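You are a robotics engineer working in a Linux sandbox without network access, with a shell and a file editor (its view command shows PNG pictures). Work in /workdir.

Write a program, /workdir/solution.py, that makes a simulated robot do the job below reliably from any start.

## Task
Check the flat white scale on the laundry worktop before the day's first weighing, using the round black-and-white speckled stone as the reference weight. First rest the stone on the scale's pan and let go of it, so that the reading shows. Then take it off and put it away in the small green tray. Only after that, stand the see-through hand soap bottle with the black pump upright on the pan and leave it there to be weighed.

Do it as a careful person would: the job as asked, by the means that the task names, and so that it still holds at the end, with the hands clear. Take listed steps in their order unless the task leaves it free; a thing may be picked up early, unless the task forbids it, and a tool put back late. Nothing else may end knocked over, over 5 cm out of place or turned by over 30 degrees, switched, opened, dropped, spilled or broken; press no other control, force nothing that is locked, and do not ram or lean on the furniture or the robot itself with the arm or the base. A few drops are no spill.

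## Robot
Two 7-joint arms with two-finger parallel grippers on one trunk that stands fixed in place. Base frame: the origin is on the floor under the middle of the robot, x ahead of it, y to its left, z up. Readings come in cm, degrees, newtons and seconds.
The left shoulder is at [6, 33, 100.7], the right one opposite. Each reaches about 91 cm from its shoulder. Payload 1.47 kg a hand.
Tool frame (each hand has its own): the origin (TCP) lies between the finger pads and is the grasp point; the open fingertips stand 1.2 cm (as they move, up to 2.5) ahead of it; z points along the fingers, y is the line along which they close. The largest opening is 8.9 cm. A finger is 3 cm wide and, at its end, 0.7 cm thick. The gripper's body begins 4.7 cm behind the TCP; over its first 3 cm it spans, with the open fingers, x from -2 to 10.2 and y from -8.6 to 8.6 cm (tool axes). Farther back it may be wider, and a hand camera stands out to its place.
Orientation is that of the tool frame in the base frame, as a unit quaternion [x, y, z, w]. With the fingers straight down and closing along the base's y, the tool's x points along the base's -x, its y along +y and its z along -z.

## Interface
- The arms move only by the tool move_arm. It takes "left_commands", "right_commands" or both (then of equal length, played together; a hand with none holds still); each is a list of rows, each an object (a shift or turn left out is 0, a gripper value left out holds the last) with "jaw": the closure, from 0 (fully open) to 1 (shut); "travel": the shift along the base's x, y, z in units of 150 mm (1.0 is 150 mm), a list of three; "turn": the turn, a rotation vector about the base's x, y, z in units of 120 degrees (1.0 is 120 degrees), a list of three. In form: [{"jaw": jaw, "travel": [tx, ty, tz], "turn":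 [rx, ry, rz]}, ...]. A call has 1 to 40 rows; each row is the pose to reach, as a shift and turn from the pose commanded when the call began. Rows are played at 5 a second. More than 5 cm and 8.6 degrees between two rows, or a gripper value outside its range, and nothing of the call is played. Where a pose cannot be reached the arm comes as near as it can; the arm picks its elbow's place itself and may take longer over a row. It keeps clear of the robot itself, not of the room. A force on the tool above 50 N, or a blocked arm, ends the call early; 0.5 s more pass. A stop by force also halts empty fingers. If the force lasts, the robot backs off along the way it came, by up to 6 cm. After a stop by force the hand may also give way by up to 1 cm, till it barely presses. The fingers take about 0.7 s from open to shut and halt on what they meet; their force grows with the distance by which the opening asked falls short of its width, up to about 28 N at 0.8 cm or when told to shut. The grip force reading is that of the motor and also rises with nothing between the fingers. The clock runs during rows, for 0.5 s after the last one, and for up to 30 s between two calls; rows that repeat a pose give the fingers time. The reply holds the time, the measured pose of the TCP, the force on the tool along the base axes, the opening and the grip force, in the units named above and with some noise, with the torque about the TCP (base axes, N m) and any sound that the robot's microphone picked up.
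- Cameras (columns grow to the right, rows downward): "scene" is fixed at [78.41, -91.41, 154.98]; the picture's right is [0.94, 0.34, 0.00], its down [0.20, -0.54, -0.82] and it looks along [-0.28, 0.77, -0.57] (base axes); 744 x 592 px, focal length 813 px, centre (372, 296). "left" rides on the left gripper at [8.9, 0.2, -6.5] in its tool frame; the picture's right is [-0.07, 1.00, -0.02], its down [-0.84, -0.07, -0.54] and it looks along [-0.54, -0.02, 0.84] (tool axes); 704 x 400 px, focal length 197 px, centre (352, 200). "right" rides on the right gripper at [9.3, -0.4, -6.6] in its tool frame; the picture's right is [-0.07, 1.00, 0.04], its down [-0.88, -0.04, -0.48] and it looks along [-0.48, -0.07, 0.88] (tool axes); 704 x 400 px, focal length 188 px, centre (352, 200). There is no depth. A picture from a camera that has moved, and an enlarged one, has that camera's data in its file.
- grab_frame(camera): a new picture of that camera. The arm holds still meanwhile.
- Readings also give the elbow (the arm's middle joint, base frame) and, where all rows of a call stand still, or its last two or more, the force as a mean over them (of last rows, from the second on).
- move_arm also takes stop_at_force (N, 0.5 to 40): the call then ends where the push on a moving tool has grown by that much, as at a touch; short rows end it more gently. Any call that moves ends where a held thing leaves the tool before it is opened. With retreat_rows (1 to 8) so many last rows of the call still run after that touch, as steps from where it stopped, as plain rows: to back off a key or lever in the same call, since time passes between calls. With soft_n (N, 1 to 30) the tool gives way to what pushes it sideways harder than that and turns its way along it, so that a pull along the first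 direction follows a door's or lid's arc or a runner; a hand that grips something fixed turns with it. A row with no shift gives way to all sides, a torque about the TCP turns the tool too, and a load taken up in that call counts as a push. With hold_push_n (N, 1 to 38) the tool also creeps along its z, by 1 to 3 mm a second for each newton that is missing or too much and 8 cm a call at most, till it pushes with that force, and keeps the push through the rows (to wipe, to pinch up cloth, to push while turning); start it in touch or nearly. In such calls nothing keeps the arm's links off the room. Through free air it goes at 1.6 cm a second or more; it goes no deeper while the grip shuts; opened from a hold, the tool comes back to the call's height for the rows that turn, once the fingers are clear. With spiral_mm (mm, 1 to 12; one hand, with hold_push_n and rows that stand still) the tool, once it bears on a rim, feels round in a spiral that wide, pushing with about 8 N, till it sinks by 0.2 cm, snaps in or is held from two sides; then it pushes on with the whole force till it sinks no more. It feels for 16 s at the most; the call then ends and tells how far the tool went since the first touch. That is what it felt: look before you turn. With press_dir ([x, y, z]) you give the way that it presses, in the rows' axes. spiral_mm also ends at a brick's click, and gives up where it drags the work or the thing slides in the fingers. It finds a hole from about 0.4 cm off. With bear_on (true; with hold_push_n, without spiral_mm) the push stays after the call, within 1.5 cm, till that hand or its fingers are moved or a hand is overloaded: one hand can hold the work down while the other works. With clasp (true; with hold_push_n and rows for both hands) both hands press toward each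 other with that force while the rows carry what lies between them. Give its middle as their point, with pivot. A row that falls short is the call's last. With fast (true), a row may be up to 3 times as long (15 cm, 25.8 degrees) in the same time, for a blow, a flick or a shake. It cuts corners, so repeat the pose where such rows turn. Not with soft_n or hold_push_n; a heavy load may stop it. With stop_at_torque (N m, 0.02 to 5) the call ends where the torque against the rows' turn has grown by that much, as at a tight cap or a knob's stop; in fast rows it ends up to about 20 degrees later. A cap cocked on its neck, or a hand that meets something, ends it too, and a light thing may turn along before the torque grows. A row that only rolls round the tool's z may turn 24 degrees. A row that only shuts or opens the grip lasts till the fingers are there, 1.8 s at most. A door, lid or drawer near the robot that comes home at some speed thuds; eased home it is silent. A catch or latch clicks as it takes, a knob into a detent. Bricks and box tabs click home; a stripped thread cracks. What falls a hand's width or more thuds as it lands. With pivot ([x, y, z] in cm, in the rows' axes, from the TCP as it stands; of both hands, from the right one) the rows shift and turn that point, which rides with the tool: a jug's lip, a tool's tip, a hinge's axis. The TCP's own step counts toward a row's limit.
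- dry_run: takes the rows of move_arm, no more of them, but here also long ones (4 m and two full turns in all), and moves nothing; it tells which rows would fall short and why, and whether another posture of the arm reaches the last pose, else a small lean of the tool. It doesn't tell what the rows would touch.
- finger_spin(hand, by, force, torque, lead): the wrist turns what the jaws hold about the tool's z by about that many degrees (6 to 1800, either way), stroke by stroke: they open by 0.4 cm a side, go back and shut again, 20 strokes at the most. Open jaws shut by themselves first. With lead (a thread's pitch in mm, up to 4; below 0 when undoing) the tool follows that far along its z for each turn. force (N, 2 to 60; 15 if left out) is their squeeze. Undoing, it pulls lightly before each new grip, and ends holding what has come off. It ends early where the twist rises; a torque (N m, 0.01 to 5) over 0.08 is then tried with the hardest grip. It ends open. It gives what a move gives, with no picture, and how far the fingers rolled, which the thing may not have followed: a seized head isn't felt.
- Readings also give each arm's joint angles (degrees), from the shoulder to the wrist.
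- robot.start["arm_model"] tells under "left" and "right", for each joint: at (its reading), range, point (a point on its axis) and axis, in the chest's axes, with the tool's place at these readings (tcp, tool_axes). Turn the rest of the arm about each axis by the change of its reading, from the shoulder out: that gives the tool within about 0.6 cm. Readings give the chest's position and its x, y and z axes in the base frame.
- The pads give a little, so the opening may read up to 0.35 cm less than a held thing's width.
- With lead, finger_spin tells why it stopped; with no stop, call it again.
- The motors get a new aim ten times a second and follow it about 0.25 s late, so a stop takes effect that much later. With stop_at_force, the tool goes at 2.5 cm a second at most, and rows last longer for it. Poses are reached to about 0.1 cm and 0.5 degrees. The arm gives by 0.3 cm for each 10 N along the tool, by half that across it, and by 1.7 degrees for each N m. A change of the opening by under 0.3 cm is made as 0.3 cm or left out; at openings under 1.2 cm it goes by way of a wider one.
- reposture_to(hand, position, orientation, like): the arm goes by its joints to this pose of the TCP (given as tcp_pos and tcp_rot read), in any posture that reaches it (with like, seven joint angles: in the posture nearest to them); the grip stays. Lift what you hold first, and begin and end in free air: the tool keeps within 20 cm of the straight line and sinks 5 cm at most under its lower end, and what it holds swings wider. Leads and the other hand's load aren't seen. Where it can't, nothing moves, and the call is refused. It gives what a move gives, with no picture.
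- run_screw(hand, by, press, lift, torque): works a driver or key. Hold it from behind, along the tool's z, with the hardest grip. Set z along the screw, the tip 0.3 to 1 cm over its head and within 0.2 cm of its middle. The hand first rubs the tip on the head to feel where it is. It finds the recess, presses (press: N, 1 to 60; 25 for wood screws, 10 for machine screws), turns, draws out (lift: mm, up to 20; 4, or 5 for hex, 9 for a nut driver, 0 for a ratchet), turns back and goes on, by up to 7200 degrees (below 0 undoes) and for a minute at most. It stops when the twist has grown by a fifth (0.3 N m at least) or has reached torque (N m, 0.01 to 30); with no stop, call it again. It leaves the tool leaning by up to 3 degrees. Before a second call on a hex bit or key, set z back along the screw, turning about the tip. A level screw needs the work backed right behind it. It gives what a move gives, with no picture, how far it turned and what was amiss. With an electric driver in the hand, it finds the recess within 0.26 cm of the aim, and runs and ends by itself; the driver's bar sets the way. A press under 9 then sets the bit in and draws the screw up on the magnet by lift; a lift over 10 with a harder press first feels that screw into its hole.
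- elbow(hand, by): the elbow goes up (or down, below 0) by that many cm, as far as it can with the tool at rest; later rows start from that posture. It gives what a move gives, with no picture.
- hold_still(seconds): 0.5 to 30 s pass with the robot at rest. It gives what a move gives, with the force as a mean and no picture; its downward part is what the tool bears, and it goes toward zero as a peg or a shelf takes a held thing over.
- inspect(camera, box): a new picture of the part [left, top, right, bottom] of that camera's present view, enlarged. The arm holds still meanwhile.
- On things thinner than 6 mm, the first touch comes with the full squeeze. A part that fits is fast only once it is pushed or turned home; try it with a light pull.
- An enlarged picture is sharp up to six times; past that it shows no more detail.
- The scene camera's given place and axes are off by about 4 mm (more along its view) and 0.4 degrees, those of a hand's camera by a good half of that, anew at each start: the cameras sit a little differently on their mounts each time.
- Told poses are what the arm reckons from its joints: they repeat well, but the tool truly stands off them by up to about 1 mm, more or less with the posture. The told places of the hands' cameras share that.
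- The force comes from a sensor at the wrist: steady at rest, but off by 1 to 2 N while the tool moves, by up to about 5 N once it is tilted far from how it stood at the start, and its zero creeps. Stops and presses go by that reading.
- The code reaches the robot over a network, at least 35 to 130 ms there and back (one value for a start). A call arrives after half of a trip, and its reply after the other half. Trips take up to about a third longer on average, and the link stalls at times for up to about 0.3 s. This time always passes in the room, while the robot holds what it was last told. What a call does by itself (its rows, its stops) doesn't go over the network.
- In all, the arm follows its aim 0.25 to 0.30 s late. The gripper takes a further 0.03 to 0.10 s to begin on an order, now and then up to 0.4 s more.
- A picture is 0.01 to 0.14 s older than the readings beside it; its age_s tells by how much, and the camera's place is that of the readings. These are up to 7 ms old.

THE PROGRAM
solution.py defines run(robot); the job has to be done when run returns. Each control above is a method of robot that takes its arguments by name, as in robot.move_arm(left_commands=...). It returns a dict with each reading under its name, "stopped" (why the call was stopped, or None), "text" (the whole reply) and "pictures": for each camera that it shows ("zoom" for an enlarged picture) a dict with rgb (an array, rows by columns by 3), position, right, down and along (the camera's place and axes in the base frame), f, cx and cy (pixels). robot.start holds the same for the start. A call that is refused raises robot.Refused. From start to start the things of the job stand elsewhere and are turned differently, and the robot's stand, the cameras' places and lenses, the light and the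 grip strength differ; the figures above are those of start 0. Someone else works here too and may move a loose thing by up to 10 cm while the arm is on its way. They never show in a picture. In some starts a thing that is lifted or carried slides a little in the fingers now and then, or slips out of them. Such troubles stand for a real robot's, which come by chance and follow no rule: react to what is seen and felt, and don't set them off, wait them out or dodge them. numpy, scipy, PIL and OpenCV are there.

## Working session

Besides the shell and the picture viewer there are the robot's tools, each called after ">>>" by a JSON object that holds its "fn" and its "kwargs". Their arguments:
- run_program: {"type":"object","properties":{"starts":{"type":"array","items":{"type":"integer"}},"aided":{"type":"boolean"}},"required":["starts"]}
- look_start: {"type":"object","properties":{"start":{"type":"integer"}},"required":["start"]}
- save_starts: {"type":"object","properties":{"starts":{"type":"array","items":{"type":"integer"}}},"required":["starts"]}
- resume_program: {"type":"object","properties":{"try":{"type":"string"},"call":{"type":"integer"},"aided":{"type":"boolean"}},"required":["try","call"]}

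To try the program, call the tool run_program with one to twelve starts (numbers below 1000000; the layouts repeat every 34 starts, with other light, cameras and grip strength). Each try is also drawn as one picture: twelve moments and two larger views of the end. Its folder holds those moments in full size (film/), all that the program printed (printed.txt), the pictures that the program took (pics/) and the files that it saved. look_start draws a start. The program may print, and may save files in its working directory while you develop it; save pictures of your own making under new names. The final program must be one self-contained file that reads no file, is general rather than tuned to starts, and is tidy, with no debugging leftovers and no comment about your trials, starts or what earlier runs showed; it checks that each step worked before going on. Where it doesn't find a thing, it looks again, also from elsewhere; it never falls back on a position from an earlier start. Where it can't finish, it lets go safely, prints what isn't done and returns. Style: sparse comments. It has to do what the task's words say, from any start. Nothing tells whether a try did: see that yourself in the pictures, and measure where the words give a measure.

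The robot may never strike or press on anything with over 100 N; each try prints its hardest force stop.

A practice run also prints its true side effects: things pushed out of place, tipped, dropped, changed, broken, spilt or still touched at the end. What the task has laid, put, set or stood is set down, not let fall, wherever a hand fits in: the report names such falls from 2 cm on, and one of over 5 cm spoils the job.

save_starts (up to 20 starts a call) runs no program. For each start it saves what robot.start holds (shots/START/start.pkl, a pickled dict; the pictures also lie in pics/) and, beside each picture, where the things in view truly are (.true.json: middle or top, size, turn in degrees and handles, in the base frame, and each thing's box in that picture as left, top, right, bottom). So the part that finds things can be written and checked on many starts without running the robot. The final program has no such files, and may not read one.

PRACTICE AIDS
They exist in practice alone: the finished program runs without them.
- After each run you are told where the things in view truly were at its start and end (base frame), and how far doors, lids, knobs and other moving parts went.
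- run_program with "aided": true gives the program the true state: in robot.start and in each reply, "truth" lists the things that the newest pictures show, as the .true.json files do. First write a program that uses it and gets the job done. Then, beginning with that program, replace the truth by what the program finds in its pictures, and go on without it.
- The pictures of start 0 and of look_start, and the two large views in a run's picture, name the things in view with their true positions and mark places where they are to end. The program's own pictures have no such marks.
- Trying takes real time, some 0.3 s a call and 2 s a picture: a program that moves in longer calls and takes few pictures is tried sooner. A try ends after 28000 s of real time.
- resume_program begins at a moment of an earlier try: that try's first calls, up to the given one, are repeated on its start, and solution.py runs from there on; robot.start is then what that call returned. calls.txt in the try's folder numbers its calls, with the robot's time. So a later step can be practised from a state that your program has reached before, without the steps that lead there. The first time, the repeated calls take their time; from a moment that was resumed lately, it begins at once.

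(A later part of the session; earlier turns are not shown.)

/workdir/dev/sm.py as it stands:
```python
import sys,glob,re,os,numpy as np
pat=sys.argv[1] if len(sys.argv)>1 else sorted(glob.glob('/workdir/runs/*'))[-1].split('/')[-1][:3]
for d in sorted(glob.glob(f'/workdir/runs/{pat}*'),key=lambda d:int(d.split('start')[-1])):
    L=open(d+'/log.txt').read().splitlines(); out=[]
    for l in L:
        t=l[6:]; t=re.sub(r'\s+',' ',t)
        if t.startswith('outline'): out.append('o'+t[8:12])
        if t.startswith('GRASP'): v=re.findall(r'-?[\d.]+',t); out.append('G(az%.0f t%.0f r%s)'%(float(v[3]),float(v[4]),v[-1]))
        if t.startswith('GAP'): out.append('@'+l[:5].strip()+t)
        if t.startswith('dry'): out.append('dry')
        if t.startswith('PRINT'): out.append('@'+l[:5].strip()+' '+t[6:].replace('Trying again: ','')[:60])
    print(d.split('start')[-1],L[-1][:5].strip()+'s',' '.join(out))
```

>>> {"fn": "run_program", "kwargs": {"starts": [1027,1025,1030,1041,1046,1044,1042,1024], "aided": true}}

```text
start 1027: the program ran to its end; ended at 240 s after 181 calls; force stops 0; side effects: none; picture: runs/036_start1027/film.png
truly, at the start (base frame, cm): massage stone middle [55.2, 15.0, 91.4], turned -86.0 degrees; bench scale pan top [61.9, -10.7, 90.9], turned -99.0 degrees; trinket tray middle [66.0, 10.8, 89.9], turned 89.0 degrees; hand soap bottle middle [53.2, -25.9, 98.3], turned 180.0 degrees; hand soap pump middle [52.9, -25.0, 109.2], slid to -0.0 (shut 0.0, open 1.1); bench scale tare button middle [50.8, -14.6, 91.0], slid to -0.0 (shut 0.0, open 0.2); bench scale middle [60.1, -10.5, 90.0], turned -99.0 degrees
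truly, at the end (base frame, cm): massage stone middle [66.2, 10.7, 91.8], turned -134.0 degrees; bench scale pan top [61.9, -10.7, 90.9], turned -99.0 degrees; trinket tray middle [66.0, 10.8, 89.9], turned 89.0 degrees; hand soap bottle middle [62.0, -10.4, 100.1], turned 161.0 degrees; hand soap pump middle [62.0, -9.4, 111.0], slid to -0.0 (shut 0.0, open 1.1); bench scale tare button middle [50.8, -14.6, 91.0], slid to -0.0 (shut 0.0, open 0.2); bench scale middle [60.1, -10.5, 90.0], turned -99.0 degrees; press dial middle [59.1, 59.4, 92.6], turned to 0.0 degrees (shut 0.0, open 180.0)
truly, parts that move: hand soap pump slides from 0 (shut) to 11 (open) mm: -0 at the start, -0 to -0 on the way, -0 at the end; bench scale tare button slides from 0 (shut) to 2 (open) mm: -0 at the start, -0 to -0 on the way, -0 at the end; press dial turns from 0 (shut) to 180 (open) degrees: 0 at the start, 0 to 0 on the way, 0 at the end; shampoo canister tap turns from 0 (shut) to 90 (open) degrees: 0 at the start, 0 to 0 on the way, 0 at the end; shower gel canister tap turns from 0 (shut) to 90 (open) degrees: 0 at the start, 0 to 0 on the way, 0 at the end; laundry unit third top drawer slides from 0 (shut) to 390 (open) mm: 0 at the start, 0 to 0 on the way, 0 at the end; laundry unit third third drawer slides from 0 (shut) to 390 (open) mm: 0 at the start, 0 to 0 on the way, 0 at the end
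Done.

start 1025: the program ran to its end; ended at 238 s after 182 calls; force stops 0; side effects: none; picture: runs/036_start1025/film.png
truly, at the start (base frame, cm): massage stone middle [53.8, 15.2, 92.6], turned -28.0 degrees; bench scale pan top [70.0, -10.0, 92.1], turned -108.0 degrees; trinket tray middle [71.7, 11.6, 91.1], turned -176.0 degrees; hand soap bottle middle [55.9, -45.9, 99.5], turned -169.0 degrees; hand soap pump middle [55.5, -45.0, 110.4], slid to -0.0 (shut 0.0, open 1.1); bench scale tare button middle [58.5, -12.1, 92.2], slid to -0.0 (shut 0.0, open 0.2); refill beaker middle [61.9, -40.1, 94.1], turned 91.0 degrees
truly, at the end (base frame, cm): massage stone middle [72.0, 11.5, 93.0], turned -84.0 degrees; bench scale pan top [70.0, -10.0, 92.1], turned -108.0 degrees; trinket tray middle [71.7, 11.6, 91.1], turned -176.0 degrees; hand soap bottle middle [69.9, -10.2, 101.3], turned -169.0 degrees; hand soap pump middle [69.5, -9.3, 112.2], slid to -0.0 (shut 0.0, open 1.1); bench scale tare button middle [58.5, -12.1, 92.2], slid to -0.0 (shut 0.0, open 0.2); bench scale middle [68.3, -9.4, 91.2], turned -108.0 degrees; refill beaker middle [61.9, -40.1, 94.1], turned 91.0 degrees; press dial middle [56.8, 60.8, 93.8], turned to 0.0 degrees (shut 0.0, open 180.0)
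truly, parts that move: hand soap pump slides from 0 (shut) to 11 (open) mm: -0 at the start, -0 to -0 on the way, -0 at the end; bench scale tare button slides from 0 (shut) to 2 (open) mm: -0 at the start, -0 to -0 on the way, -0 at the end; press dial turns from 0 (shut) to 180 (open) degrees: 0 at the start, 0 to 0 on the way, 0 at the end; shower gel canister tap turns from 0 (shut) to 90 (open) degrees: 0 at the start, 0 to 0 on the way, 0 at the end; shampoo canister tap turns from 0 (shut) to 90 (open) degrees: 0 at the start, 0 to 0 on the way, 0 at the end; laundry unit third top drawer slides from 0 (shut) to 390 (open) mm: 0 at the start, 0 to 0 on the way, 0 at the end; laundry unit third third drawer slides from 0 (shut) to 390 (open) mm: 0 at the start, 0 to 0 on the way, 0 at the end
Done.

start 1030: the program ran to its end; ended at 232 s after 187 calls; force stops 0; side effects: none; picture: runs/036_start1030/film.png
truly, at the start (base frame, cm): massage stone middle [67.6, -10.2, 93.1], turned -69.0 degrees; bench scale pan top [81.7, -25.7, 92.7], turned -102.0 degrees; trinket tray middle [81.4, -5.6, 91.7], turned 67.0 degrees; hand soap bottle middle [93.3, -49.2, 100.1], turned 13.0 degrees
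truly, at the end (base frame, cm): massage stone middle [81.5, -5.8, 93.5], turned -152.0 degrees; bench scale pan top [81.7, -25.7, 92.7], turned -102.0 degrees; trinket tray middle [81.4, -5.6, 91.7], turned 67.0 degrees; hand soap bottle middle [81.5, -25.6, 101.9], turned 18.0 degrees; bench scale tare button middle [70.4, -28.8, 92.8], slid to -0.0 (shut 0.0, open 0.2); hand soap pump middle [82.1, -26.4, 112.8], slid to -0.0 (shut 0.0, open 1.1); bench scale middle [79.9, -25.3, 91.8], turned -102.0 degrees; folded duster middle [73.8, -21.1, 73.1]; refill beaker middle [79.8, -55.7, 94.7], turned 96.0 degrees; folded duster middle [72.4, -5.7, 73.1]; laundry unit third top drawer middle [79.1, -6.0, 75.8], slid to 6.3 (shut 0.0, open 39.0)
truly, parts that move: bench scale tare button slides from 0 (shut) to 2 (open) mm: -0 at the start, -0 to -0 on the way, -0 at the end; hand soap pump slides from 0 (shut) to 11 (open) mm: -0 at the start, -0 to -0 on the way, -0 at the end; shampoo canister tap turns from 0 (shut) to 90 (open) degrees: 0 at the start, 0 to 0 on the way, 0 at the end; shower gel canister tap turns from 0 (shut) to 90 (open) degrees: 0 at the start, 0 to 0 on the way, 0 at the end; laundry unit third top drawer slides from 0 (shut) to 390 (open) mm: 63 at the start, 63 to 63 on the way, 63 at the end; laundry unit third third drawer slides from 0 (shut) to 390 (open) mm: 0 at the start, 0 to 0 on the way, 0 at the end
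Done.

start 1041: the program ran to its end; ended at 249 s after 184 calls; force stops 0; side effects: none; picture: runs/036_start1041/film.png
truly, at the start (base frame, cm): massage stone middle [36.3, -53.2, 91.3], turned -27.0 degrees; bench scale pan top [29.1, -83.7, 90.8], turned -155.0 degrees; trinket tray middle [44.4, -72.2, 89.8], turned 30.0 degrees; hand soap bottle middle [11.4, -111.7, 98.2], turned -128.0 degrees; linen guest cloth middle [59.3, -44.2, 89.1], its own corners [[58.2, -61.7, 89.1], [76.2, -46.0, 89.1], [60.5, -27.6, 89.1], [42.5, -43.3, 89.2]], 100% lying open; bench scale tare button middle [19.8, -76.5, 90.9], slid to -0.0 (shut 0.0, open 0.2); bench scale middle [28.4, -82.0, 89.9], turned -155.0 degrees
truly, at the end (base frame, cm): massage stone middle [44.7, -71.9, 91.7], turned -28.0 degrees; bench scale pan top [29.1, -83.7, 90.8], turned -155.0 degrees; trinket tray middle [44.4, -72.2, 89.8], turned 30.0 degrees; hand soap bottle middle [29.1, -83.4, 100.0], turned -124.0 degrees; hand soap pump middle [28.2, -83.1, 110.9], slid to -0.0 (shut 0.0, open 1.1); bench scale tare button middle [19.8, -76.5, 90.9], slid to -0.0 (shut 0.0, open 0.2); bench scale middle [28.4, -82.0, 89.9], turned -155.0 degrees; refill beaker middle [1.8, -91.2, 92.8], turned 42.0 degrees; shampoo canister tap middle [14.9, -107.7, 110.5], turned to 0.0 degrees (shut 0.0, open 90.0)
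truly, parts that move: bench scale tare button slides from 0 (shut) to 2 (open) mm: -0 at the start, -0 to -0 on the way, -0 at the end; press dial turns from 0 (shut) to 180 (open) degrees: 0 at the start, 0 to 0 on the way, 0 at the end; shampoo canister tap turns from 0 (shut) to 90 (open) degrees: 0 at the start, 0 to 0 on the way, 0 at the end; hand soap pump slides from 0 (shut) to 11 (open) mm: -0 at the start, -0 to -0 on the way, -0 at the end; shower gel canister tap turns from 0 (shut) to 90 (open) degrees: 0 at the start, 0 to 0 on the way, 0 at the end; laundry unit third top drawer slides from 0 (shut) to 390 (open) mm: 0 at the start, 0 to 0 on the way, 0 at the end; laundry unit third third drawer slides from 0 (shut) to 390 (open) mm: 0 at the start, 0 to 0 on the way, 0 at the end
Done.

start 1046: the program ran to its end; ended at 221 s after 181 calls; force stops 0; side effects: none; picture: runs/036_start1046/film.png
truly, at the start (base frame, cm): massage stone middle [69.7, 24.6, 93.1], turned 4.0 degrees; bench scale pan top [89.0, 36.1, 92.7], turned -52.0 degrees; trinket tray middle [80.6, 55.3, 91.7], turned 127.0 degrees; hand soap bottle middle [95.2, 24.4, 100.1], turned 128.0 degrees
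truly, at the end (base frame, cm): massage stone middle [79.9, 55.9, 93.5], turned 63.0 degrees; bench scale pan top [89.0, 36.1, 92.7], turned -52.0 degrees; trinket tray middle [80.6, 55.3, 91.7], turned 127.0 degrees; hand soap bottle middle [88.8, 36.2, 101.9], turned 111.0 degrees; bench scale tare button middle [84.3, 25.3, 92.8], slid to -0.0 (shut 0.0, open 0.2); hand soap pump middle [89.6, 36.8, 112.8], slid to -0.0 (shut 0.0, open 1.1); bench scale middle [87.6, 35.0, 91.8], turned -52.0 degrees; welcome tray middle [26.9, -60.0, 88.6], turned 131.0 degrees; refill beaker middle [94.1, 1.4, 94.7], turned 131.0 degrees; lid middle [8.6, -69.4, 95.7], turned 131.0 degrees; laundry unit third top drawer middle [66.2, 42.8, 75.8], slid to 4.57 (shut 0.0, open 39.0); lid middle [16.5, -78.4, 95.7], turned 131.0 degrees; shampoo canister tap middle [110.8, 14.2, 112.4], turned to 0.0 degrees (shut 0.0, open 90.0); body lotion bottle middle [8.6, -69.4, 91.8], turned 131.0 degrees; shower gel bottle middle [12.5, -73.9, 91.8], turned 131.0 degrees
truly, parts that move: bench scale tare button slides from 0 (shut) to 2 (open) mm: -0 at the start, -0 to -0 on the way, -0 at the end; hand soap pump slides from 0 (shut) to 11 (open) mm: -0 at the start, -0 to -0 on the way, -0 at the end; shampoo canister tap turns from 0 (shut) to 90 (open) degrees: 0 at the start, 0 to 0 on the way, 0 at the end; laundry unit third top drawer slides from 0 (shut) to 390 (open) mm: 45.7 at the start, 45.7 to 45.7 on the way, 45.7 at the end; laundry unit third third drawer slides from 0 (shut) to 390 (open) mm: 0 at the start, 0 to 0 on the way, 0 at the end; shower gel canister tap turns from 0 (shut) to 90 (open) degrees: 0 at the start, 0 to 0 on the way, 0 at the end
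Done.

start 1044: the program ran to its end; ended at 241 s after 179 calls; force stops 0; side effects: none; picture: runs/036_start1044/film.png
truly, at the start (base frame, cm): massage stone middle [47.1, -35.3, 91.6], turned -22.0 degrees; bench scale pan top [51.1, -56.6, 91.2], turned -135.0 degrees; trinket tray middle [73.2, -41.4, 90.2], turned -132.0 degrees; hand soap bottle middle [29.7, -63.2, 98.5], turned -145.0 degrees; hand soap pump middle [28.9, -62.6, 109.4], slid to -0.0 (shut 0.0, open 1.1); bench scale tare button middle [39.9, -53.2, 91.3], slid to -0.0 (shut 0.0, open 0.2); bench scale middle [49.8, -55.3, 90.3], turned -135.0 degrees; refill beaker middle [20.7, -70.4, 93.1], turned 51.0 degrees
truly, at the end (base frame, cm): massage stone middle [73.4, -41.4, 92.0], turned -17.0 degrees; bench scale pan top [51.1, -56.6, 91.2], turned -135.0 degrees; trinket tray middle [73.2, -41.4, 90.2], turned -132.0 degrees; hand soap bottle middle [51.2, -56.6, 100.3], turned -81.0 degrees; hand soap pump middle [50.4, -57.0, 111.2], slid to -0.0 (shut 0.0, open 1.1); bench scale tare button middle [39.9, -53.2, 91.3], slid to -0.0 (shut 0.0, open 0.2); bench scale middle [49.8, -55.3, 90.3], turned -135.0 degrees; laundry unit third top drawer middle [60.1, -38.6, 74.2], slid to 0.0 (shut 0.0, open 39.0); linen guest cloth middle [70.2, -15.0, 89.4], its own corners [[71.9, -32.5, 89.4], [87.2, -14.2, 89.5], [68.9, 1.5, 89.4], [53.5, -16.8, 89.5]], 100% lying open; refill beaker middle [20.7, -70.4, 93.1], turned 51.0 degrees
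truly, parts that move: hand soap pump slides from 0 (shut) to 11 (open) mm: -0 at the start, -0 to -0 on the way, -0 at the end; bench scale tare button slides from 0 (shut) to 2 (open) mm: -0 at the start, -0 to -0 on the way, -0 at the end; shower gel canister tap turns from 0 (shut) to 90 (open) degrees: 0 at the start, 0 to 0 on the way, 0 at the end; shampoo canister tap turns from 0 (shut) to 90 (open) degrees: 0 at the start, 0 to 0 on the way, 0 at the end; laundry unit third top drawer slides from 0 (shut) to 390 (open) mm: 0 at the start, 0 to 0 on the way, 0 at the end; laundry unit third third drawer slides from 0 (shut) to 390 (open) mm: 0 at the start, 0 to 0 on the way, 0 at the end
Done.

start 1042: the program ran to its end; ended at 255 s after 209 calls; force stops 0; side effects: none; picture: runs/036_start1042/film.png
truly, at the start (base frame, cm): massage stone middle [77.9, -17.4, 91.5], turned 138.0 degrees; bench scale pan top [85.3, -43.8, 91.1], turned -78.0 degrees; trinket tray middle [92.2, -19.9, 90.1], turned 77.0 degrees; hand soap bottle middle [65.2, -62.7, 98.5], turned -119.0 degrees; hand soap pump middle [64.3, -62.5, 109.3], slid to -0.0 (shut 0.0, open 1.1); press dial middle [62.3, 27.1, 92.8], turned to 0.0 degrees (shut 0.0, open 180.0)
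truly, at the end (base frame, cm): massage stone middle [92.1, -20.2, 91.9], turned -169.0 degrees; bench scale pan top [85.3, -43.8, 91.1], turned -78.0 degrees; trinket tray middle [92.2, -19.9, 90.1], turned 77.0 degrees; hand soap bottle middle [85.3, -44.0, 100.3], turned -40.0 degrees; hand soap pump middle [84.9, -44.9, 111.1], slid to -0.0 (shut 0.0, open 1.1); bench scale tare button middle [76.3, -51.3, 91.2], slid to -0.0 (shut 0.0, open 0.2); bench scale middle [83.6, -44.2, 90.2], turned -78.0 degrees; refill beaker middle [72.1, -70.2, 93.1], turned 68.0 degrees; shampoo canister tap middle [90.1, -74.3, 110.8], turned to 0.0 degrees (shut 0.0, open 90.0)
truly, parts that move: hand soap pump slides from 0 (shut) to 11 (open) mm: -0 at the start, -0 to -0 on the way, -0 at the end; press dial turns from 0 (shut) to 180 (open) degrees: 0 at the start, 0 to 0 on the way, 0 at the end; shampoo canister tap turns from 0 (shut) to 90 (open) degrees: 0 at the start, 0 to 0 on the way, 0 at the end; bench scale tare button slides from 0 (shut) to 2 (open) mm: -0 at the start, -0 to -0 on the way, -0 at the end; shower gel canister tap turns from 0 (shut) to 90 (open) degrees: 0 at the start, 0 to 0 on the way, 0 at the end; laundry unit third top drawer slides from 0 (shut) to 390 (open) mm: 0 at the start, 0 to 0 on the way, 0 at the end; laundry unit third third drawer slides from 0 (shut) to 390 (open) mm: 28.1 at the start, 28.1 to 28.1 on the way, 28.1 at the end
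Trying again: the bottle slipped from the fingers.
Done.

start 1024: the program ran to its end; ended at 276 s after 204 calls; force stops 0; side effects: none; picture: runs/036_start1024/film.png
truly, at the start (base frame, cm): massage stone middle [48.6, -33.7, 93.1], turned 178.0 degrees; bench scale pan top [41.3, -53.8, 92.7], turned -139.0 degrees; trinket tray middle [62.6, -38.1, 91.7], turned -44.0 degrees; hand soap bottle middle [37.7, -74.2, 100.0], turned 132.0 degrees; bench scale tare button middle [30.3, -49.6, 92.8], slid to -0.0 (shut 0.0, open 0.2); bench scale middle [40.1, -52.5, 91.8], turned -139.0 degrees; hand soap pump middle [38.2, -73.3, 110.9], slid to -0.0 (shut 0.0, open 1.1); refill beaker middle [25.8, -68.9, 94.6], turned 17.0 degrees
truly, at the end (base frame, cm): massage stone middle [62.8, -38.2, 93.5], turned -138.0 degrees; bench scale pan top [41.3, -53.8, 92.7], turned -139.0 degrees; trinket tray middle [62.6, -38.1, 91.7], turned -44.0 degrees; hand soap bottle middle [41.3, -53.6, 101.8], turned -177.0 degrees; hand soap pump middle [41.0, -52.7, 112.7], slid to -0.0 (shut 0.0, open 1.1); bench scale tare button middle [30.3, -49.6, 92.8], slid to -0.0 (shut 0.0, open 0.2); bench scale middle [40.1, -52.5, 91.8], turned -139.0 degrees; refill beaker middle [25.8, -68.9, 94.6], turned 17.0 degrees
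truly, parts that move: bench scale tare button slides from 0 (shut) to 2 (open) mm: -0 at the start, -0 to -0 on the way, -0 at the end; hand soap pump slides from 0 (shut) to 11 (open) mm: -0 at the start, -0 to -0 on the way, -0 at the end; shampoo canister tap turns from 0 (shut) to 90 (open) degrees: 0 at the start, 0 to 0 on the way, 0 at the end; shower gel canister tap turns from 0 (shut) to 90 (open) degrees: 0 at the start, 0 to 0 on the way, 0 at the end; laundry unit third top drawer slides from 0 (shut) to 390 (open) mm: 0 at the start, 0 to 0 on the way, 0 at the end; laundry unit third third drawer slides from 0 (shut) to 390 (open) mm: 40.7 at the start, 40.7 to 40.7 on the way, 40.7 at the end
Trying again: the hand met something on its way to the stone.
Done.
```

```bash
cd /workdir/dev; python sm.py | cut -c1-500
```

```text
1024 276.1s o0.65 G(az-80 t0 r3.9) @63.0 the hand met something on its way to the stone. o0.79 G(az-20 t0 r2.1) o0.80 G(az0 t0 r2.5) G(az-20 t57 r0.4) @276.1 Done.
1025 237.6s o0.77 G(az110 t10 r3.1) o0.82 G(az50 t40 r2.5) G(az40 t62 r0.9) @237.6 Done.
1027 239.3s o0.82 G(az60 t10 r4.6) o0.85 G(az0 t30 r2.6) @121.8GAP 0.6 21 7 elbow off 2 @124.3GAP 0.4 21 7 elbow off 2 @125.2GAP 0.6 21 7 elbow off 2 @127.2GAP 0.6 21 7 elbow off 2 G(az60 t62 r0.8) @239.3 Done.
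1030 231.8s o0.85 G(az80 t30 r6.3) o0.85 G(az20 t40 r2.3) G(az-20 t62 r2.3) @231.8 Done.
1041 249.3s o0.83 G(az-60 t0 r2.1) o0.87 G(az-60 t0 r2.4) G(az-40 t67 r9.7) dry @249.3 Done.
1042 254.7s o0.81 G(az-40 t40 r2.6) o0.82 G(az-30 t48 r2.6) G(az-100 t62 r1.7) @195.4 the bottle slipped from the fingers. G(az-90 t62 r1.3) @254.7 Done.
1044 241.0s @13.2GAP -6.8 2 7 elbow off 0 o0.85 G(az-40 t0 r2.1) o0.75 G(az-40 t10 r2.2) G(az-130 t62 r1.9) @241.0 Done.
1046 221.2s o0.82 G(az-30 t40 r2.2) o0.83 G(az10 t48 r3.) G(az-0 t67 r3.4) @221.2 Done.
```

```bash
cd /workdir/dev && cat build.sh && wc -l p*.py && cat p1_view.py p2_find.py
```

```text
#!/bin/bash
cd /workdir/dev; cat p1_view.py p2_find.py p3_arm.py p4_job.py > sol.py
if [ "$1" = final ]; then cp sol.py ../solution.py; else cat sol.py spy.py > ../solution.py; fi
python -c "import sol" && wc -l ../solution.py
  150 p1_old.py
  162 p1_view.py
  281 p2_find.py
  242 p2_old.py
  249 p3_arm.py
  476 p4_job.py
 1560 total
"""Check the scale with the stone, put the stone in the tray, stand the soap bottle on the pan.

Lengths are in cm and angles in radians, in the robot's base frame.
"""
from collections import namedtuple
from contextlib import suppress
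from itertools import product

import cv2
import numpy as np
from scipy.spatial.transform import Rotation

UP = np.array([0.0, 0.0, 1.0])
DEG = np.pi / 180
NO_BALLS = np.zeros((0, 4))

OPEN, REACH = 8.9, 64.2
USUAL_LEVEL = 90.0
WORKTOP_DEPTH = 60.0
SCALE_HALF, SCALE_HEIGHT, PAN_OFFSET = (11.0, 8.5), 1.8, 1.8
DISPLAY = (-8.4, 0.25, SCALE_HEIGHT)
TRAY_HALF, TRAY_HEIGHT, TRAY_FLOOR = (7.5, 5.5), 1.6, 0.4
STONE_RADIUS, STONE_WAIST = 3.9, 2.2
BEAKER_RADIUS, BEAKER_HEIGHT = 2.9, 7.5
BOTTLE_RADIUS, BOTTLE_HEIGHT, NOZZLE_LENGTH = 2.9, 20.7, 4.8


# ---------------------------------------------------------------- geometry

def ramp(x, zero, one):
    return np.clip((x - zero) / (one - zero), 0, 1)


def wrap(angle):
    return (angle + np.pi) % (2 * np.pi) - np.pi


def dot(a, b):
    return np.einsum("...i,...i", a, b)


def norm(v):
    return np.sqrt(dot(v, v))


def unit(v):
    return v / np.maximum(norm(v), 1e-9)[..., None]


def heading(angle):
    return np.stack([np.cos(angle), np.sin(angle), np.zeros_like(angle)], -1)


def bearing(v):
    return np.arctan2(v[..., 1], v[..., 0])


def lattice(*axes):
    return np.array(list(product(*map(np.atleast_1d, axes))), float)


def ring(radius, z, count=12):
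    return radius * heading(np.arange(count) * 2 * np.pi / count) + z * UP


def border(half, grow, z):
    along = np.linspace(-0.8, 0.8, 5)
    a, b = half[0] + grow, half[1] + grow
    return np.vstack([lattice(a * along, [-b, b], z), lattice([-a, a], b * along, z)])


def placed(poses, points):
    """Points given in a thing's own axes, for poses (x, y, z, yaw)."""
    poses, points = np.asarray(poses, float)[..., None, :], np.asarray(points, float)
    ahead, left = heading(poses[..., 3]), heading(poses[..., 3] + np.pi / 2)
    return poses[..., :3] + points[..., :1] * ahead + points[..., 1:2] * left + points[..., 2:3] * UP


def relative(pose, points):
    axes = np.array([heading(pose[3]), heading(pose[3] + np.pi / 2), UP])
    return (np.asarray(points)[..., :3] - pose[:3]) @ axes.T


# ---------------------------------------------------------------- pictures

def blur(image, sigma):
    return cv2.GaussianBlur(image, (0, 0), sigma)


def roughness(light, sigma, window):
    """Log contrast of a pattern that varies in both directions, so that plain edges don't count."""
    grain = np.sqrt(np.maximum(cv2.cornerMinEigenVal(blur(light, sigma), 3), 1e-8))
    coded = np.clip(np.log(grain) * 30 + 280, 0, 255).astype(np.uint8)
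    return cv2.medianBlur(coded, window).astype(np.float32) / 30


class Picture:
    def __init__(self, pic, robot_balls=NO_BALLS, error=0.0):
        self.pos = np.array(pic["position"], float) + error
        self.axes = np.array([pic["right"], pic["down"], pic["along"]], float)
        self.f, self.centre = pic["f"], np.array([pic["cx"], pic["cy"]]) - 0.5
        self.rgb = np.asarray(pic["rgb"], np.float32)
        self.light = np.log(self.rgb.mean(2) + 10)
        rows, cols = np.indices(self.light.shape)
        self.rays = unit((np.dstack([cols, rows]) - self.centre) / self.f @ self.axes[:2] + self.axes[2])
        offsets, radii = robot_balls[:, :3] - self.pos, robot_balls[:, 3] + 0.3
        cones = np.where(norm(offsets) > radii + 1.7, np.sqrt(np.abs(norm(offsets) ** 2 - radii ** 2)), np.inf)
        coarse = (self.rays[1::3, 1::3] @ offsets.T > cones).any(-1)
        self.hidden = cv2.resize(np.uint8(coarse), self.light.shape[::-1]) > 0

    def pixel(self, points):
        d = (np.asarray(points) - self.pos) @ self.axes.T
        uv = self.centre + self.f * d[..., :2] / np.maximum(d[..., 2:], 1e-3)
        return np.clip(uv, -1e4, 1e4)

    def sample(self, image, points):
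        """The image's values where the points show; NaN outside it."""
        uv = self.pixel(points).astype(np.float32)
        rows = uv.reshape(-1, uv.shape[-2], 2)
        parts = [cv2.remap(image, rows[i:i + 30000], None, cv2.INTER_LINEAR, borderValue=np.nan)
                 for i in range(0, len(rows), 30000)]
        return np.concatenate(parts).reshape(uv.shape[:-1])


class View(Picture):
    """A picture's features, relative to the granite; NaN where the robot hides the room."""

    def __init__(self, *source):
        super().__init__(*source)
        reach = (USUAL_LEVEL - self.pos[2]) / np.minimum(self.rays[..., 2], -1e-3)
        detail = np.float32(self.f / reach)
        speckle, mottle = roughness(self.light, 0.6, 7), roughness(self.light, 1.1, 7)
        mottle += ramp(detail, 4, 7) * (roughness(self.light, 1.8, 11) + 0.6 - mottle)
        soft = np.log(blur(self.rgb, 1.2) + 10)
        red, blue, tone = soft[..., 0] - soft[..., 1], soft[..., 2] - soft[..., 1], blur(self.light, 0.7)

        ground = self.pos + self.rays * reach[..., None]
        lit = ~self.hidden & (norm(ground[..., :2]) < 140) & (blur(tone, 3) > np.percentile(tone, 90) - 1.0)
        if lit.sum() < 500:
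            lit[:] = True
        granite = lit & (speckle >= np.percentile(speckle[lit], 85))
        plain = (lit & (np.abs(red - np.median(red[granite])) < 0.05)) * np.exp(2 * speckle).astype(np.float32)
        teal = blur(plain * red, 20) / (blur(plain, 20) + 1e-6) - blur(red, 1.2)
        for feature in (speckle, mottle, red, blue, teal, tone):
            feature -= np.median(feature[granite])
            feature[self.hidden] = np.nan

        colour = np.hypot(red, blue)
        self.speckle, self.red, self.tone = speckle, red, tone
        dense = ramp(speckle + 2 * ramp(detail, 6, 11), 0, 0.5)
        self.mottled = dense * ramp(mottle, 0, 0.8) * ramp(blur(tone, 2.5), 0.4, -0.2)
        self.rough = ramp(speckle, -1.5, -0.6)
        self.dark = ramp(tone, -0.5, -1.2)
        self.pale = (1 - self.rough) * ramp(tone, -0.8, -0.3)
        self.granite = self.rough * ramp(tone, -1.4, -0.9) * ramp(colour, 0.10, 0.04)
        self.vivid = ramp(np.maximum(red, 0) - np.minimum(red, blue), 0.15, 0.35)
        self.green = ramp(-red, 0.03, 0.16) * ramp(blue, 0.15, 0.08) * ramp(tone, -1.4, -0.9)
        self.green[blur(np.nan_to_num(self.mottled), 3) > 0.25] = np.nan
        self.amber = ramp(np.minimum(red - blue, 4 * red), 0.02, 0.2) * ramp(red - blue, 1.0, 0.7)
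        patterned = cv2.morphologyEx(np.nan_to_num(speckle), cv2.MORPH_CLOSE, np.ones((21, 21)))
        glass = ramp(teal, 0.008, 0.022) * ramp(patterned, -1.6, -1.1)
        self.foreign = np.max([glass, ramp(colour, 0.15, 0.3), self.dark, ramp(self.amber, 0.5, 1)], 0)


# ---------------------------------------------------------------- finding things

def seen(views, feature, points, axis=UP, aside=0.0, unseen=np.nan, depth=0.0):
    """A feature's mean over a set of points, shifted across each line of sight by `aside`.

    With `depth`, it counts only where it also shows that far below the point.
    """
    total = count = 0
    for view in views:
        at = points + aside * unit(np.cross(axis, points[..., :1, :] - view.pos)) if aside else points
        value = np.min([view.sample(getattr(view, feature), at - drop * UP) for drop in {0.0, depth}], 0)
        total, count = total + np.nan_to_num(value), count + np.isfinite(value)
    shown = (count > 0).sum(-1)
    mean = (total / np.maximum(count, 1)).sum(-1) / np.maximum(shown, 1)
    return np.where(shown > 0.4 * points.shape[-2], mean, unseen)


def climb(score, pose, step=1.0, turn=0.0):
    moves = lattice([0, -1, 1], [0, -1, 1], 0, [0, -turn, turn] if turn else 0)
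    for _ in range(40):
        trials = pose + step * moves
        values = np.nan_to_num(score(trials), nan=-1.0)
        pose = trials[values.argmax()]
        if values.argmax() == 0:
            step /= 2
            if step < 0.06:
                break
    return values.max(), pose


def peaks(score, spots, yaws, count, apart=6.0):
    poses = np.vstack([np.c_[spots, np.full(len(spots), yaw)] for yaw in yaws])
    values = np.nan_to_num(score(poses), nan=-1.0)
    for _ in range(min(count, len(spots))):
        pose = poses[values.argmax()]
        values[norm(poses[:, :2] - pose[:2]) < apart] = -2.0
        yield pose


def strongest(results):
    return max(results, key=lambda result: result[0])


def find_scale(views, spots):
    """The yaw points from the display to the pan."""
    def part(poses, feature, points, **options):
        return seen(views, feature, placed(poses, points + SCALE_HEIGHT * UP), **options)

    def slab(poses, margin=1.0):
        face = np.vstack([border(SCALE_HALF, -margin, 0), lattice([-3, 2, 7], [-4, 4], 0)])
        return part(poses, "pale", face) * part(poses, "rough", border(SCALE_HALF, margin, 0))

    def controls(poses):
        button = np.array([-8.5, -5.4, 0.0])
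        spot = part(poses, "tone", button + ring(1.5, 0)) - part(poses, "tone", button + ring(0.6, 0, 8))
        window = (part(poses, "red", lattice([-10.3, -6.4], [-2, 0, 2], 0))
                  - part(poses, "red", lattice([-9, -7.8], [-2.2, -1.6, 2.1, 2.7], 0)))
        return np.nan_to_num(np.tanh(1.5 * spot)) + np.nan_to_num(np.tanh(12 * window))

    def whole(poses):
        return slab(poses) * (0.4 + 0.3 * controls(poses))

    guesses = peaks(lambda poses: slab(poses, 2.2), spots, np.arange(12) * 15 * DEG, 5)
    slabs = [strongest(climb(slab, pose + [0, 0, 0, turn], turn=0.1) for turn in np.arange(4) * np.pi / 4)[1]
             for pose in guesses]
    return strongest(climb(whole, pose + [0, 0, 0, flip], turn=0.1) for pose in slabs for flip in (0, np.pi))


def shows_weight(picture, scale):
    """Whether the writing in the display is wider than "0 g"."""
    cells = lattice(np.linspace(-0.8, 0.8, 17), np.linspace(-3.2, 3.2, 65), 0) + DISPLAY
    light = picture.sample(np.where(picture.hidden, np.nan, picture.light), placed(scale, cells)).reshape(17, 65)
    inked = np.flatnonzero((light < np.median(light) - 0.3).sum(0) >= 2)
    return len(inked) > 0 and np.ptp(inked) > 34


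def find_tray(views, spots):
    def score(poses, margin=0.5):
        def part(feature, points):
            return seen(views, feature, placed(poses, points + TRAY_HEIGHT * UP), depth=TRAY_HEIGHT - 0.2)
        inner = np.vstack([border(TRAY_HALF, -margin, 0), lattice([-5.5, 5.5], [-2.5, 2.5], 0)])
        step = part("green", inner) - part("green", border(TRAY_HALF, margin, 0))
        return step * ramp(part("rough", border(TRAY_HALF, 2.0, 0)), 0.1, 0.4)

    guesses = peaks(lambda poses: score(poses, 1.2), spots, np.arange(12) * 15 * DEG, 3)
    return strongest(climb(score, pose, turn=0.12) for pose in guesses)


def find_stone(views, spots):
    def score(poses):
        inside = placed(poses, np.vstack([ring(1.2, 3.2, 6), ring(3.0, 2.5, 16)]))
        return seen(views, "mottled", inside) - seen(views, "mottled", placed(poses, ring(5.0, STONE_WAIST, 16)))

    return strongest(climb(score, pose) for pose in peaks(score, spots, [0.0], 4))


def stone_outline(first, second, pose):
    """The stone's rim, as the border of what two pictures disagree about on the ground."""
    ticks = np.arange(-9, 9, 0.05)
    grid = (pose[:3] + lattice(ticks, ticks, 0)).reshape(len(ticks), len(ticks), 3)

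    def mismatch(rise):
        a, b = (picture.sample(picture.light, grid + rise * UP) for picture in (first, second))
        both = np.isfinite(a + b)
        a, b = (both * (blur(g, 0.9) - blur(g, 4)) for g in (np.where(both, a, 4), np.where(both, b, 4)))
        return np.minimum(blur((a - b) ** 2, 1) / (blur(a * a + b * b, 1) + 0.003), 1)

    rise = min(np.arange(-0.6, 0.61, 0.06), key=lambda r: mismatch(r).mean())
    angles, radii = np.arange(180) * 2 * DEG, np.arange(0, 8.5, 0.05)
    cells = (heading(angles)[:, None, 1::-1] * radii[:, None] - ticks[0]) / 0.05
    polar = cv2.remap(blur(mismatch(rise), 2.5), cells.astype(np.float32), None, cv2.INTER_LINEAR)
    inside = ramp(polar, 0.3, 0.65)
    step = cv2.filter2D(inside, -1, np.r_[np.ones(10), 0, -np.ones(10)][None] / 10)
    waves = np.array([np.ones(180)] + [f(k * angles) for k in (1, 2, 3, 4) for f in (np.cos, np.sin)])

    def sharpness(shapes):
        at = np.clip(np.rint(shapes @ waves / 0.05).astype(int), 0, len(radii) - 1)
        return step[np.arange(180), at].mean(-1) - 0.5 * (shapes[..., 5:] ** 2).sum(-1)

    shifts, ovals = np.arange(-2.4, 2.5, 0.3), [-0.3, 0, 0.3]
    shapes = lattice([3.9, 4.3, 4.7], shifts, shifts, ovals, ovals, 0, 0, 0, 0)
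    shape = shapes[sharpness(shapes).argmax()]
    for size in np.repeat([0.12, 0.05, 0.02], 15):
        shapes = shape + size * np.vstack([np.zeros(9), np.eye(9), -np.eye(9)])
        shape = shapes[sharpness(shapes).argmax()]
    shade = pose[:3] + rise * UP + (shape @ waves - 0.1)[:, None] * heading(angles)
    eye = np.where((heading(angles) @ (second.pos - first.pos) > 0)[:, None], first.pos, second.pos)
    rim = shade + (eye - shade) * (STONE_WAIST - rise) / (eye - shade)[:, 2:]
    return sharpness(shape), rim


def find_bottle(views, spots):
    """The pose has a fifth entry that tells whether the bottle lies on its side."""
    results = (fit_bottle(views, spots, lying) for lying in (False, True))
    return strongest((score - 0.25 * lying, np.r_[pose, lying]) for lying, (score, pose) in enumerate(results))


def fit_bottle(views, spots, lying):
    """The yaw is the nozzle's or, when it lies, points from its foot to the pump."""
    def part(poses, feature, points, aside=0.0, unseen=np.nan):
        if lying:
            points = points[:, ::-1] + BOTTLE_RADIUS * UP
        return seen(views, feature, placed(poses, points), heading(poses[:, None, 3]) if lying else UP, aside, unseen)

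    def flanks(poses, feature, heights, radius):
        return sum(part(poses, feature, lattice(0, 0, heights), aside) for aside in (-radius, radius)) / 2

    def score(poses):
        body, neck = np.arange(0.5, 12, 1.5), [16.2, 17.0, 17.8]
        soap = flanks(poses, "amber", body, 2.1) - 0.8 * flanks(poses, "amber", body, 3.3)
        collar = np.nan_to_num(flanks(poses, "dark", neck, 0.8) - 0.8 * flanks(poses, "dark", neck, 2.0), nan=0.25)
        pump = 0.75 * collar + 0.25 * part(poses, "dark", lattice(0, 0, [19.7, 20.3]), unseen=0.4)
        return np.maximum(soap, 0) * (0.15 + 0.85 * pump) * (1 - 0.5 * part(poses, "dark", lattice(0, 0, body)))

    def fit(poses):
        inner, outer = (np.vstack([ring(1.3 + grow, 15.9 - grow, 24), ring(1.0 + grow, 20.6 + grow, 24)])
                        for grow in (-0.1, 0.15))
        edge = part(poses, "dark", inner, unseen=0.0) - 0.8 * part(poses, "dark", outer, unseen=0.0)
        return edge + 0.15 * score(poses)

    def nozzle(poses):
        on, beside = (part(poses, "tone", lattice(np.arange(1.8, 4.5, 0.4), left, 20.2))
                      for left in ([-0.2, 0, 0.2], [-1.2, 1.2]))
        before_collar = np.cos(poses[:, 3] - bearing(views[0].pos - poses[:, :3])) > 0.9
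        return (beside - on) * np.where(before_collar, 0.3, 1.0)

    yaws = np.arange(36) * 10 * DEG
    guesses = peaks(score, spots, yaws if lying else [0.0], 6, 3.0)
    value, pose = strongest(climb(score, pose, turn=0.08 * lying) for pose in guesses)
    nearby = pose[:3] + lattice(np.arange(-2, 2.1, 0.2), np.arange(-2, 2.1, 0.2), 0)
    pose = climb(fit, next(peaks(fit, nearby, pose[3:], 1)), 0.1)[1]
    return value, pose if lying else next(peaks(nozzle, pose[None, :3], np.arange(90) * 4 * DEG, 1))


def find_dispensers(views, spots, facing):
    """Canisters on stands, each by the place of its white spout."""
    def canister(poses):
        def vivid(points, unseen):
            return seen(views, "vivid", placed(poses, points), unseen=unseen)
        front = vivid(lattice(6, [-6, -4, 3, 4.5, 6], [17.5, 19, 20.5]), np.nan)
        return front - vivid(lattice(6, [-5, 0, 5], 14), 0.0) - 0.5 * vivid(lattice(5, [-8.5, 8.5], [17.5, 20]), 0.0)

    def whole(poses):
        spout = placed(poses, lattice(0, 0, np.linspace(14.5, 18.5, 5)))
        on = sum(seen(views, "tone", spout, UP, aside) for aside in (-0.45, 0.0, 0.45)) / 3
        beside = sum(seen(views, "tone", spout, UP, aside) for aside in (-1.4, 1.4)) / 2
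        lever = seen(views, "dark", placed(poses, lattice(1, [-3.5, -2, -0.5], 21.8)), unseen=0.5)
        return np.sqrt(canister(poses).clip(0)) * (0.2 + 0.6 * np.tanh(2 * (on - beside)) + 0.2 * lever)

    return [climb(whole, pose, 0.4) for pose in peaks(whole, spots, [facing], 3, 13.0)]


def find_clutter(views, grid, free):
    """Patches that every view sees as unlike the granite, as (pose, half size, height)."""
    filled, heights = free.copy(), np.zeros(free.shape)
    for z in np.arange(0.5, 12):
        looks = np.array([view.sample(view.foreign, grid + z * UP) for view in views])
        count = np.isfinite(looks).sum(0)
        filled &= (count >= 2) & (np.nansum(looks, 0) > 0.65 * count) & (np.nan_to_num(looks, nan=1).min(0) > 0.1)
        heights += filled
    count, labels = cv2.connectedComponents(cv2.medianBlur(np.uint8(heights > 0), 5))
    patches = []
    for patch in (labels == label for label in range(1, count)):
        if patch.sum() >= 16:
            centre, size, angle = cv2.minAreaRect(np.float32(grid[patch][:, :2]))
            height = np.percentile(heights[patch], 80)
            if max(size) < 8:
                height = np.clip(height, BEAKER_HEIGHT, BEAKER_HEIGHT + 1)
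            half = np.maximum(np.divide(size, 2) + 0.5, BEAKER_RADIUS)
            patches.append((np.r_[centre, grid[0, 0, 2], angle * DEG], half, height))
    return patches


def find_edge(views, level):
    """The worktop's frame: on its front edge, with x toward the wall."""
    grid = lattice(np.arange(-90.0, 150), np.arange(-150.0, 150), level).reshape(240, 300, 3)
    points, votes = [], []
    for view in views:
        granite = view.sample(view.granite, grid)
        clear = np.isfinite(granite) & (norm(grid - view.pos) < 2.2 * (view.pos[2] - level))
        points.append(grid[clear])
        votes.append(cv2.morphologyEx(np.nan_to_num(granite), cv2.MORPH_OPEN, np.ones((5, 5)))[clear])
    points, votes = np.concatenate(points), np.concatenate(votes)
    results, at = [], np.arange(20, 100)
    for angle in np.arange(-135, 136) * DEG:
        total = np.cumsum(np.bincount(np.clip(points @ heading(angle), 0, 120).astype(int), votes, 121))
        step = total[at + 4] + total[at + 12] - 2 * total[at] - 3 * (total[at] - total[at - 20])
        results.append((step.max(), np.r_[(at[step.argmax()] + 1) * heading(angle) + level * UP, angle]))
    return strongest(results)[1]


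def grain(view, worktop, lateral, rise=0.0):
    """The granite's pattern as if seen from above, four cells to the cm."""
    ahead, left = np.meshgrid(np.arange(3, 38, 0.25), lateral + np.arange(-35, 35, 0.25))
    tone = view.sample(view.tone, placed(worktop, np.dstack([ahead, left, np.full_like(ahead, rise)])))
    return np.sign(np.nan_to_num(blur(tone, 1.0) - blur(tone, 3.0)))


def find_level(views, worktop, lateral):
    def agreement(rise):
        patterns = [grain(view, worktop, lateral, rise) for view in views]
        return sum((a * b).sum() for a, b in zip(patterns, patterns[1:]))

    rise = max(np.arange(-6, 6.1, 0.4), key=agreement)
    return worktop[2] + max(rise + np.arange(-0.3, 0.31, 0.05), key=agreement)


def scene_error(scene, views, worktop, lateral):
    """The shift that makes the scene camera agree with the hand's views."""
    pattern = sum(grain(view, worktop, lateral) for view in views)
    match = cv2.matchTemplate(pattern, grain(scene, worktop, lateral)[18:-18, 18:-18], cv2.TM_CCORR)
    _, best, _, at = cv2.minMaxLoc(match)
    shift = placed(worktop, [np.r_[np.subtract(at, 18) / 4, 0]])[0] - worktop[:3]
    return shift * (best > 4 * match.std())


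def camera_error(shots, width):
    """How far a hand's camera sits from its told place, in tool axes, from the fingers' edges."""
    edges, outward = [], []
    for side in (-1, 1):
        inner = side * width / 2
        for points, way in ((lattice(np.linspace(-1.1, 1.1, 6), inner, 1.2), (0, -side, 1)),
                            (lattice(-1.58, inner, np.linspace(-2, 0.8, 6)), (-1, -side, 0)),
                            (lattice(1.45, inner + side * np.linspace(0.15, 0.45, 4), 1.12), (0.7, 0, 0.7)),
                            (lattice(1.58, inner + side * 0.6, np.linspace(0.4, 0.8, 4)), (0, side, 0))):
            edges.append(points)
            outward.append(0.05 * np.tile(way, (len(points), 1)))
    edges, outward = np.vstack(edges), np.vstack(outward)
    error = np.zeros(3)
    for step in (0.1, 0.02):
        errors = error + step * lattice(*[np.arange(-8, 9)] * 3)
        contrast = 0
        for picture, tcp, axes in shots:
            light = blur(picture.light, 0.7)
            bright, dark = (picture.sample(light, tcp + (edges + way - errors[:, None]) @ axes)
                            for way in (outward, -outward))
            contrast += np.tanh(np.nan_to_num(bright - dark)).mean(1) / len(shots)
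        error = errors[np.argmax(contrast - 0.03 * norm(errors) ** 2)]
    return error + [0.15, 0, -0.1] if np.max(contrast) > 0.15 else np.zeros(3)
```

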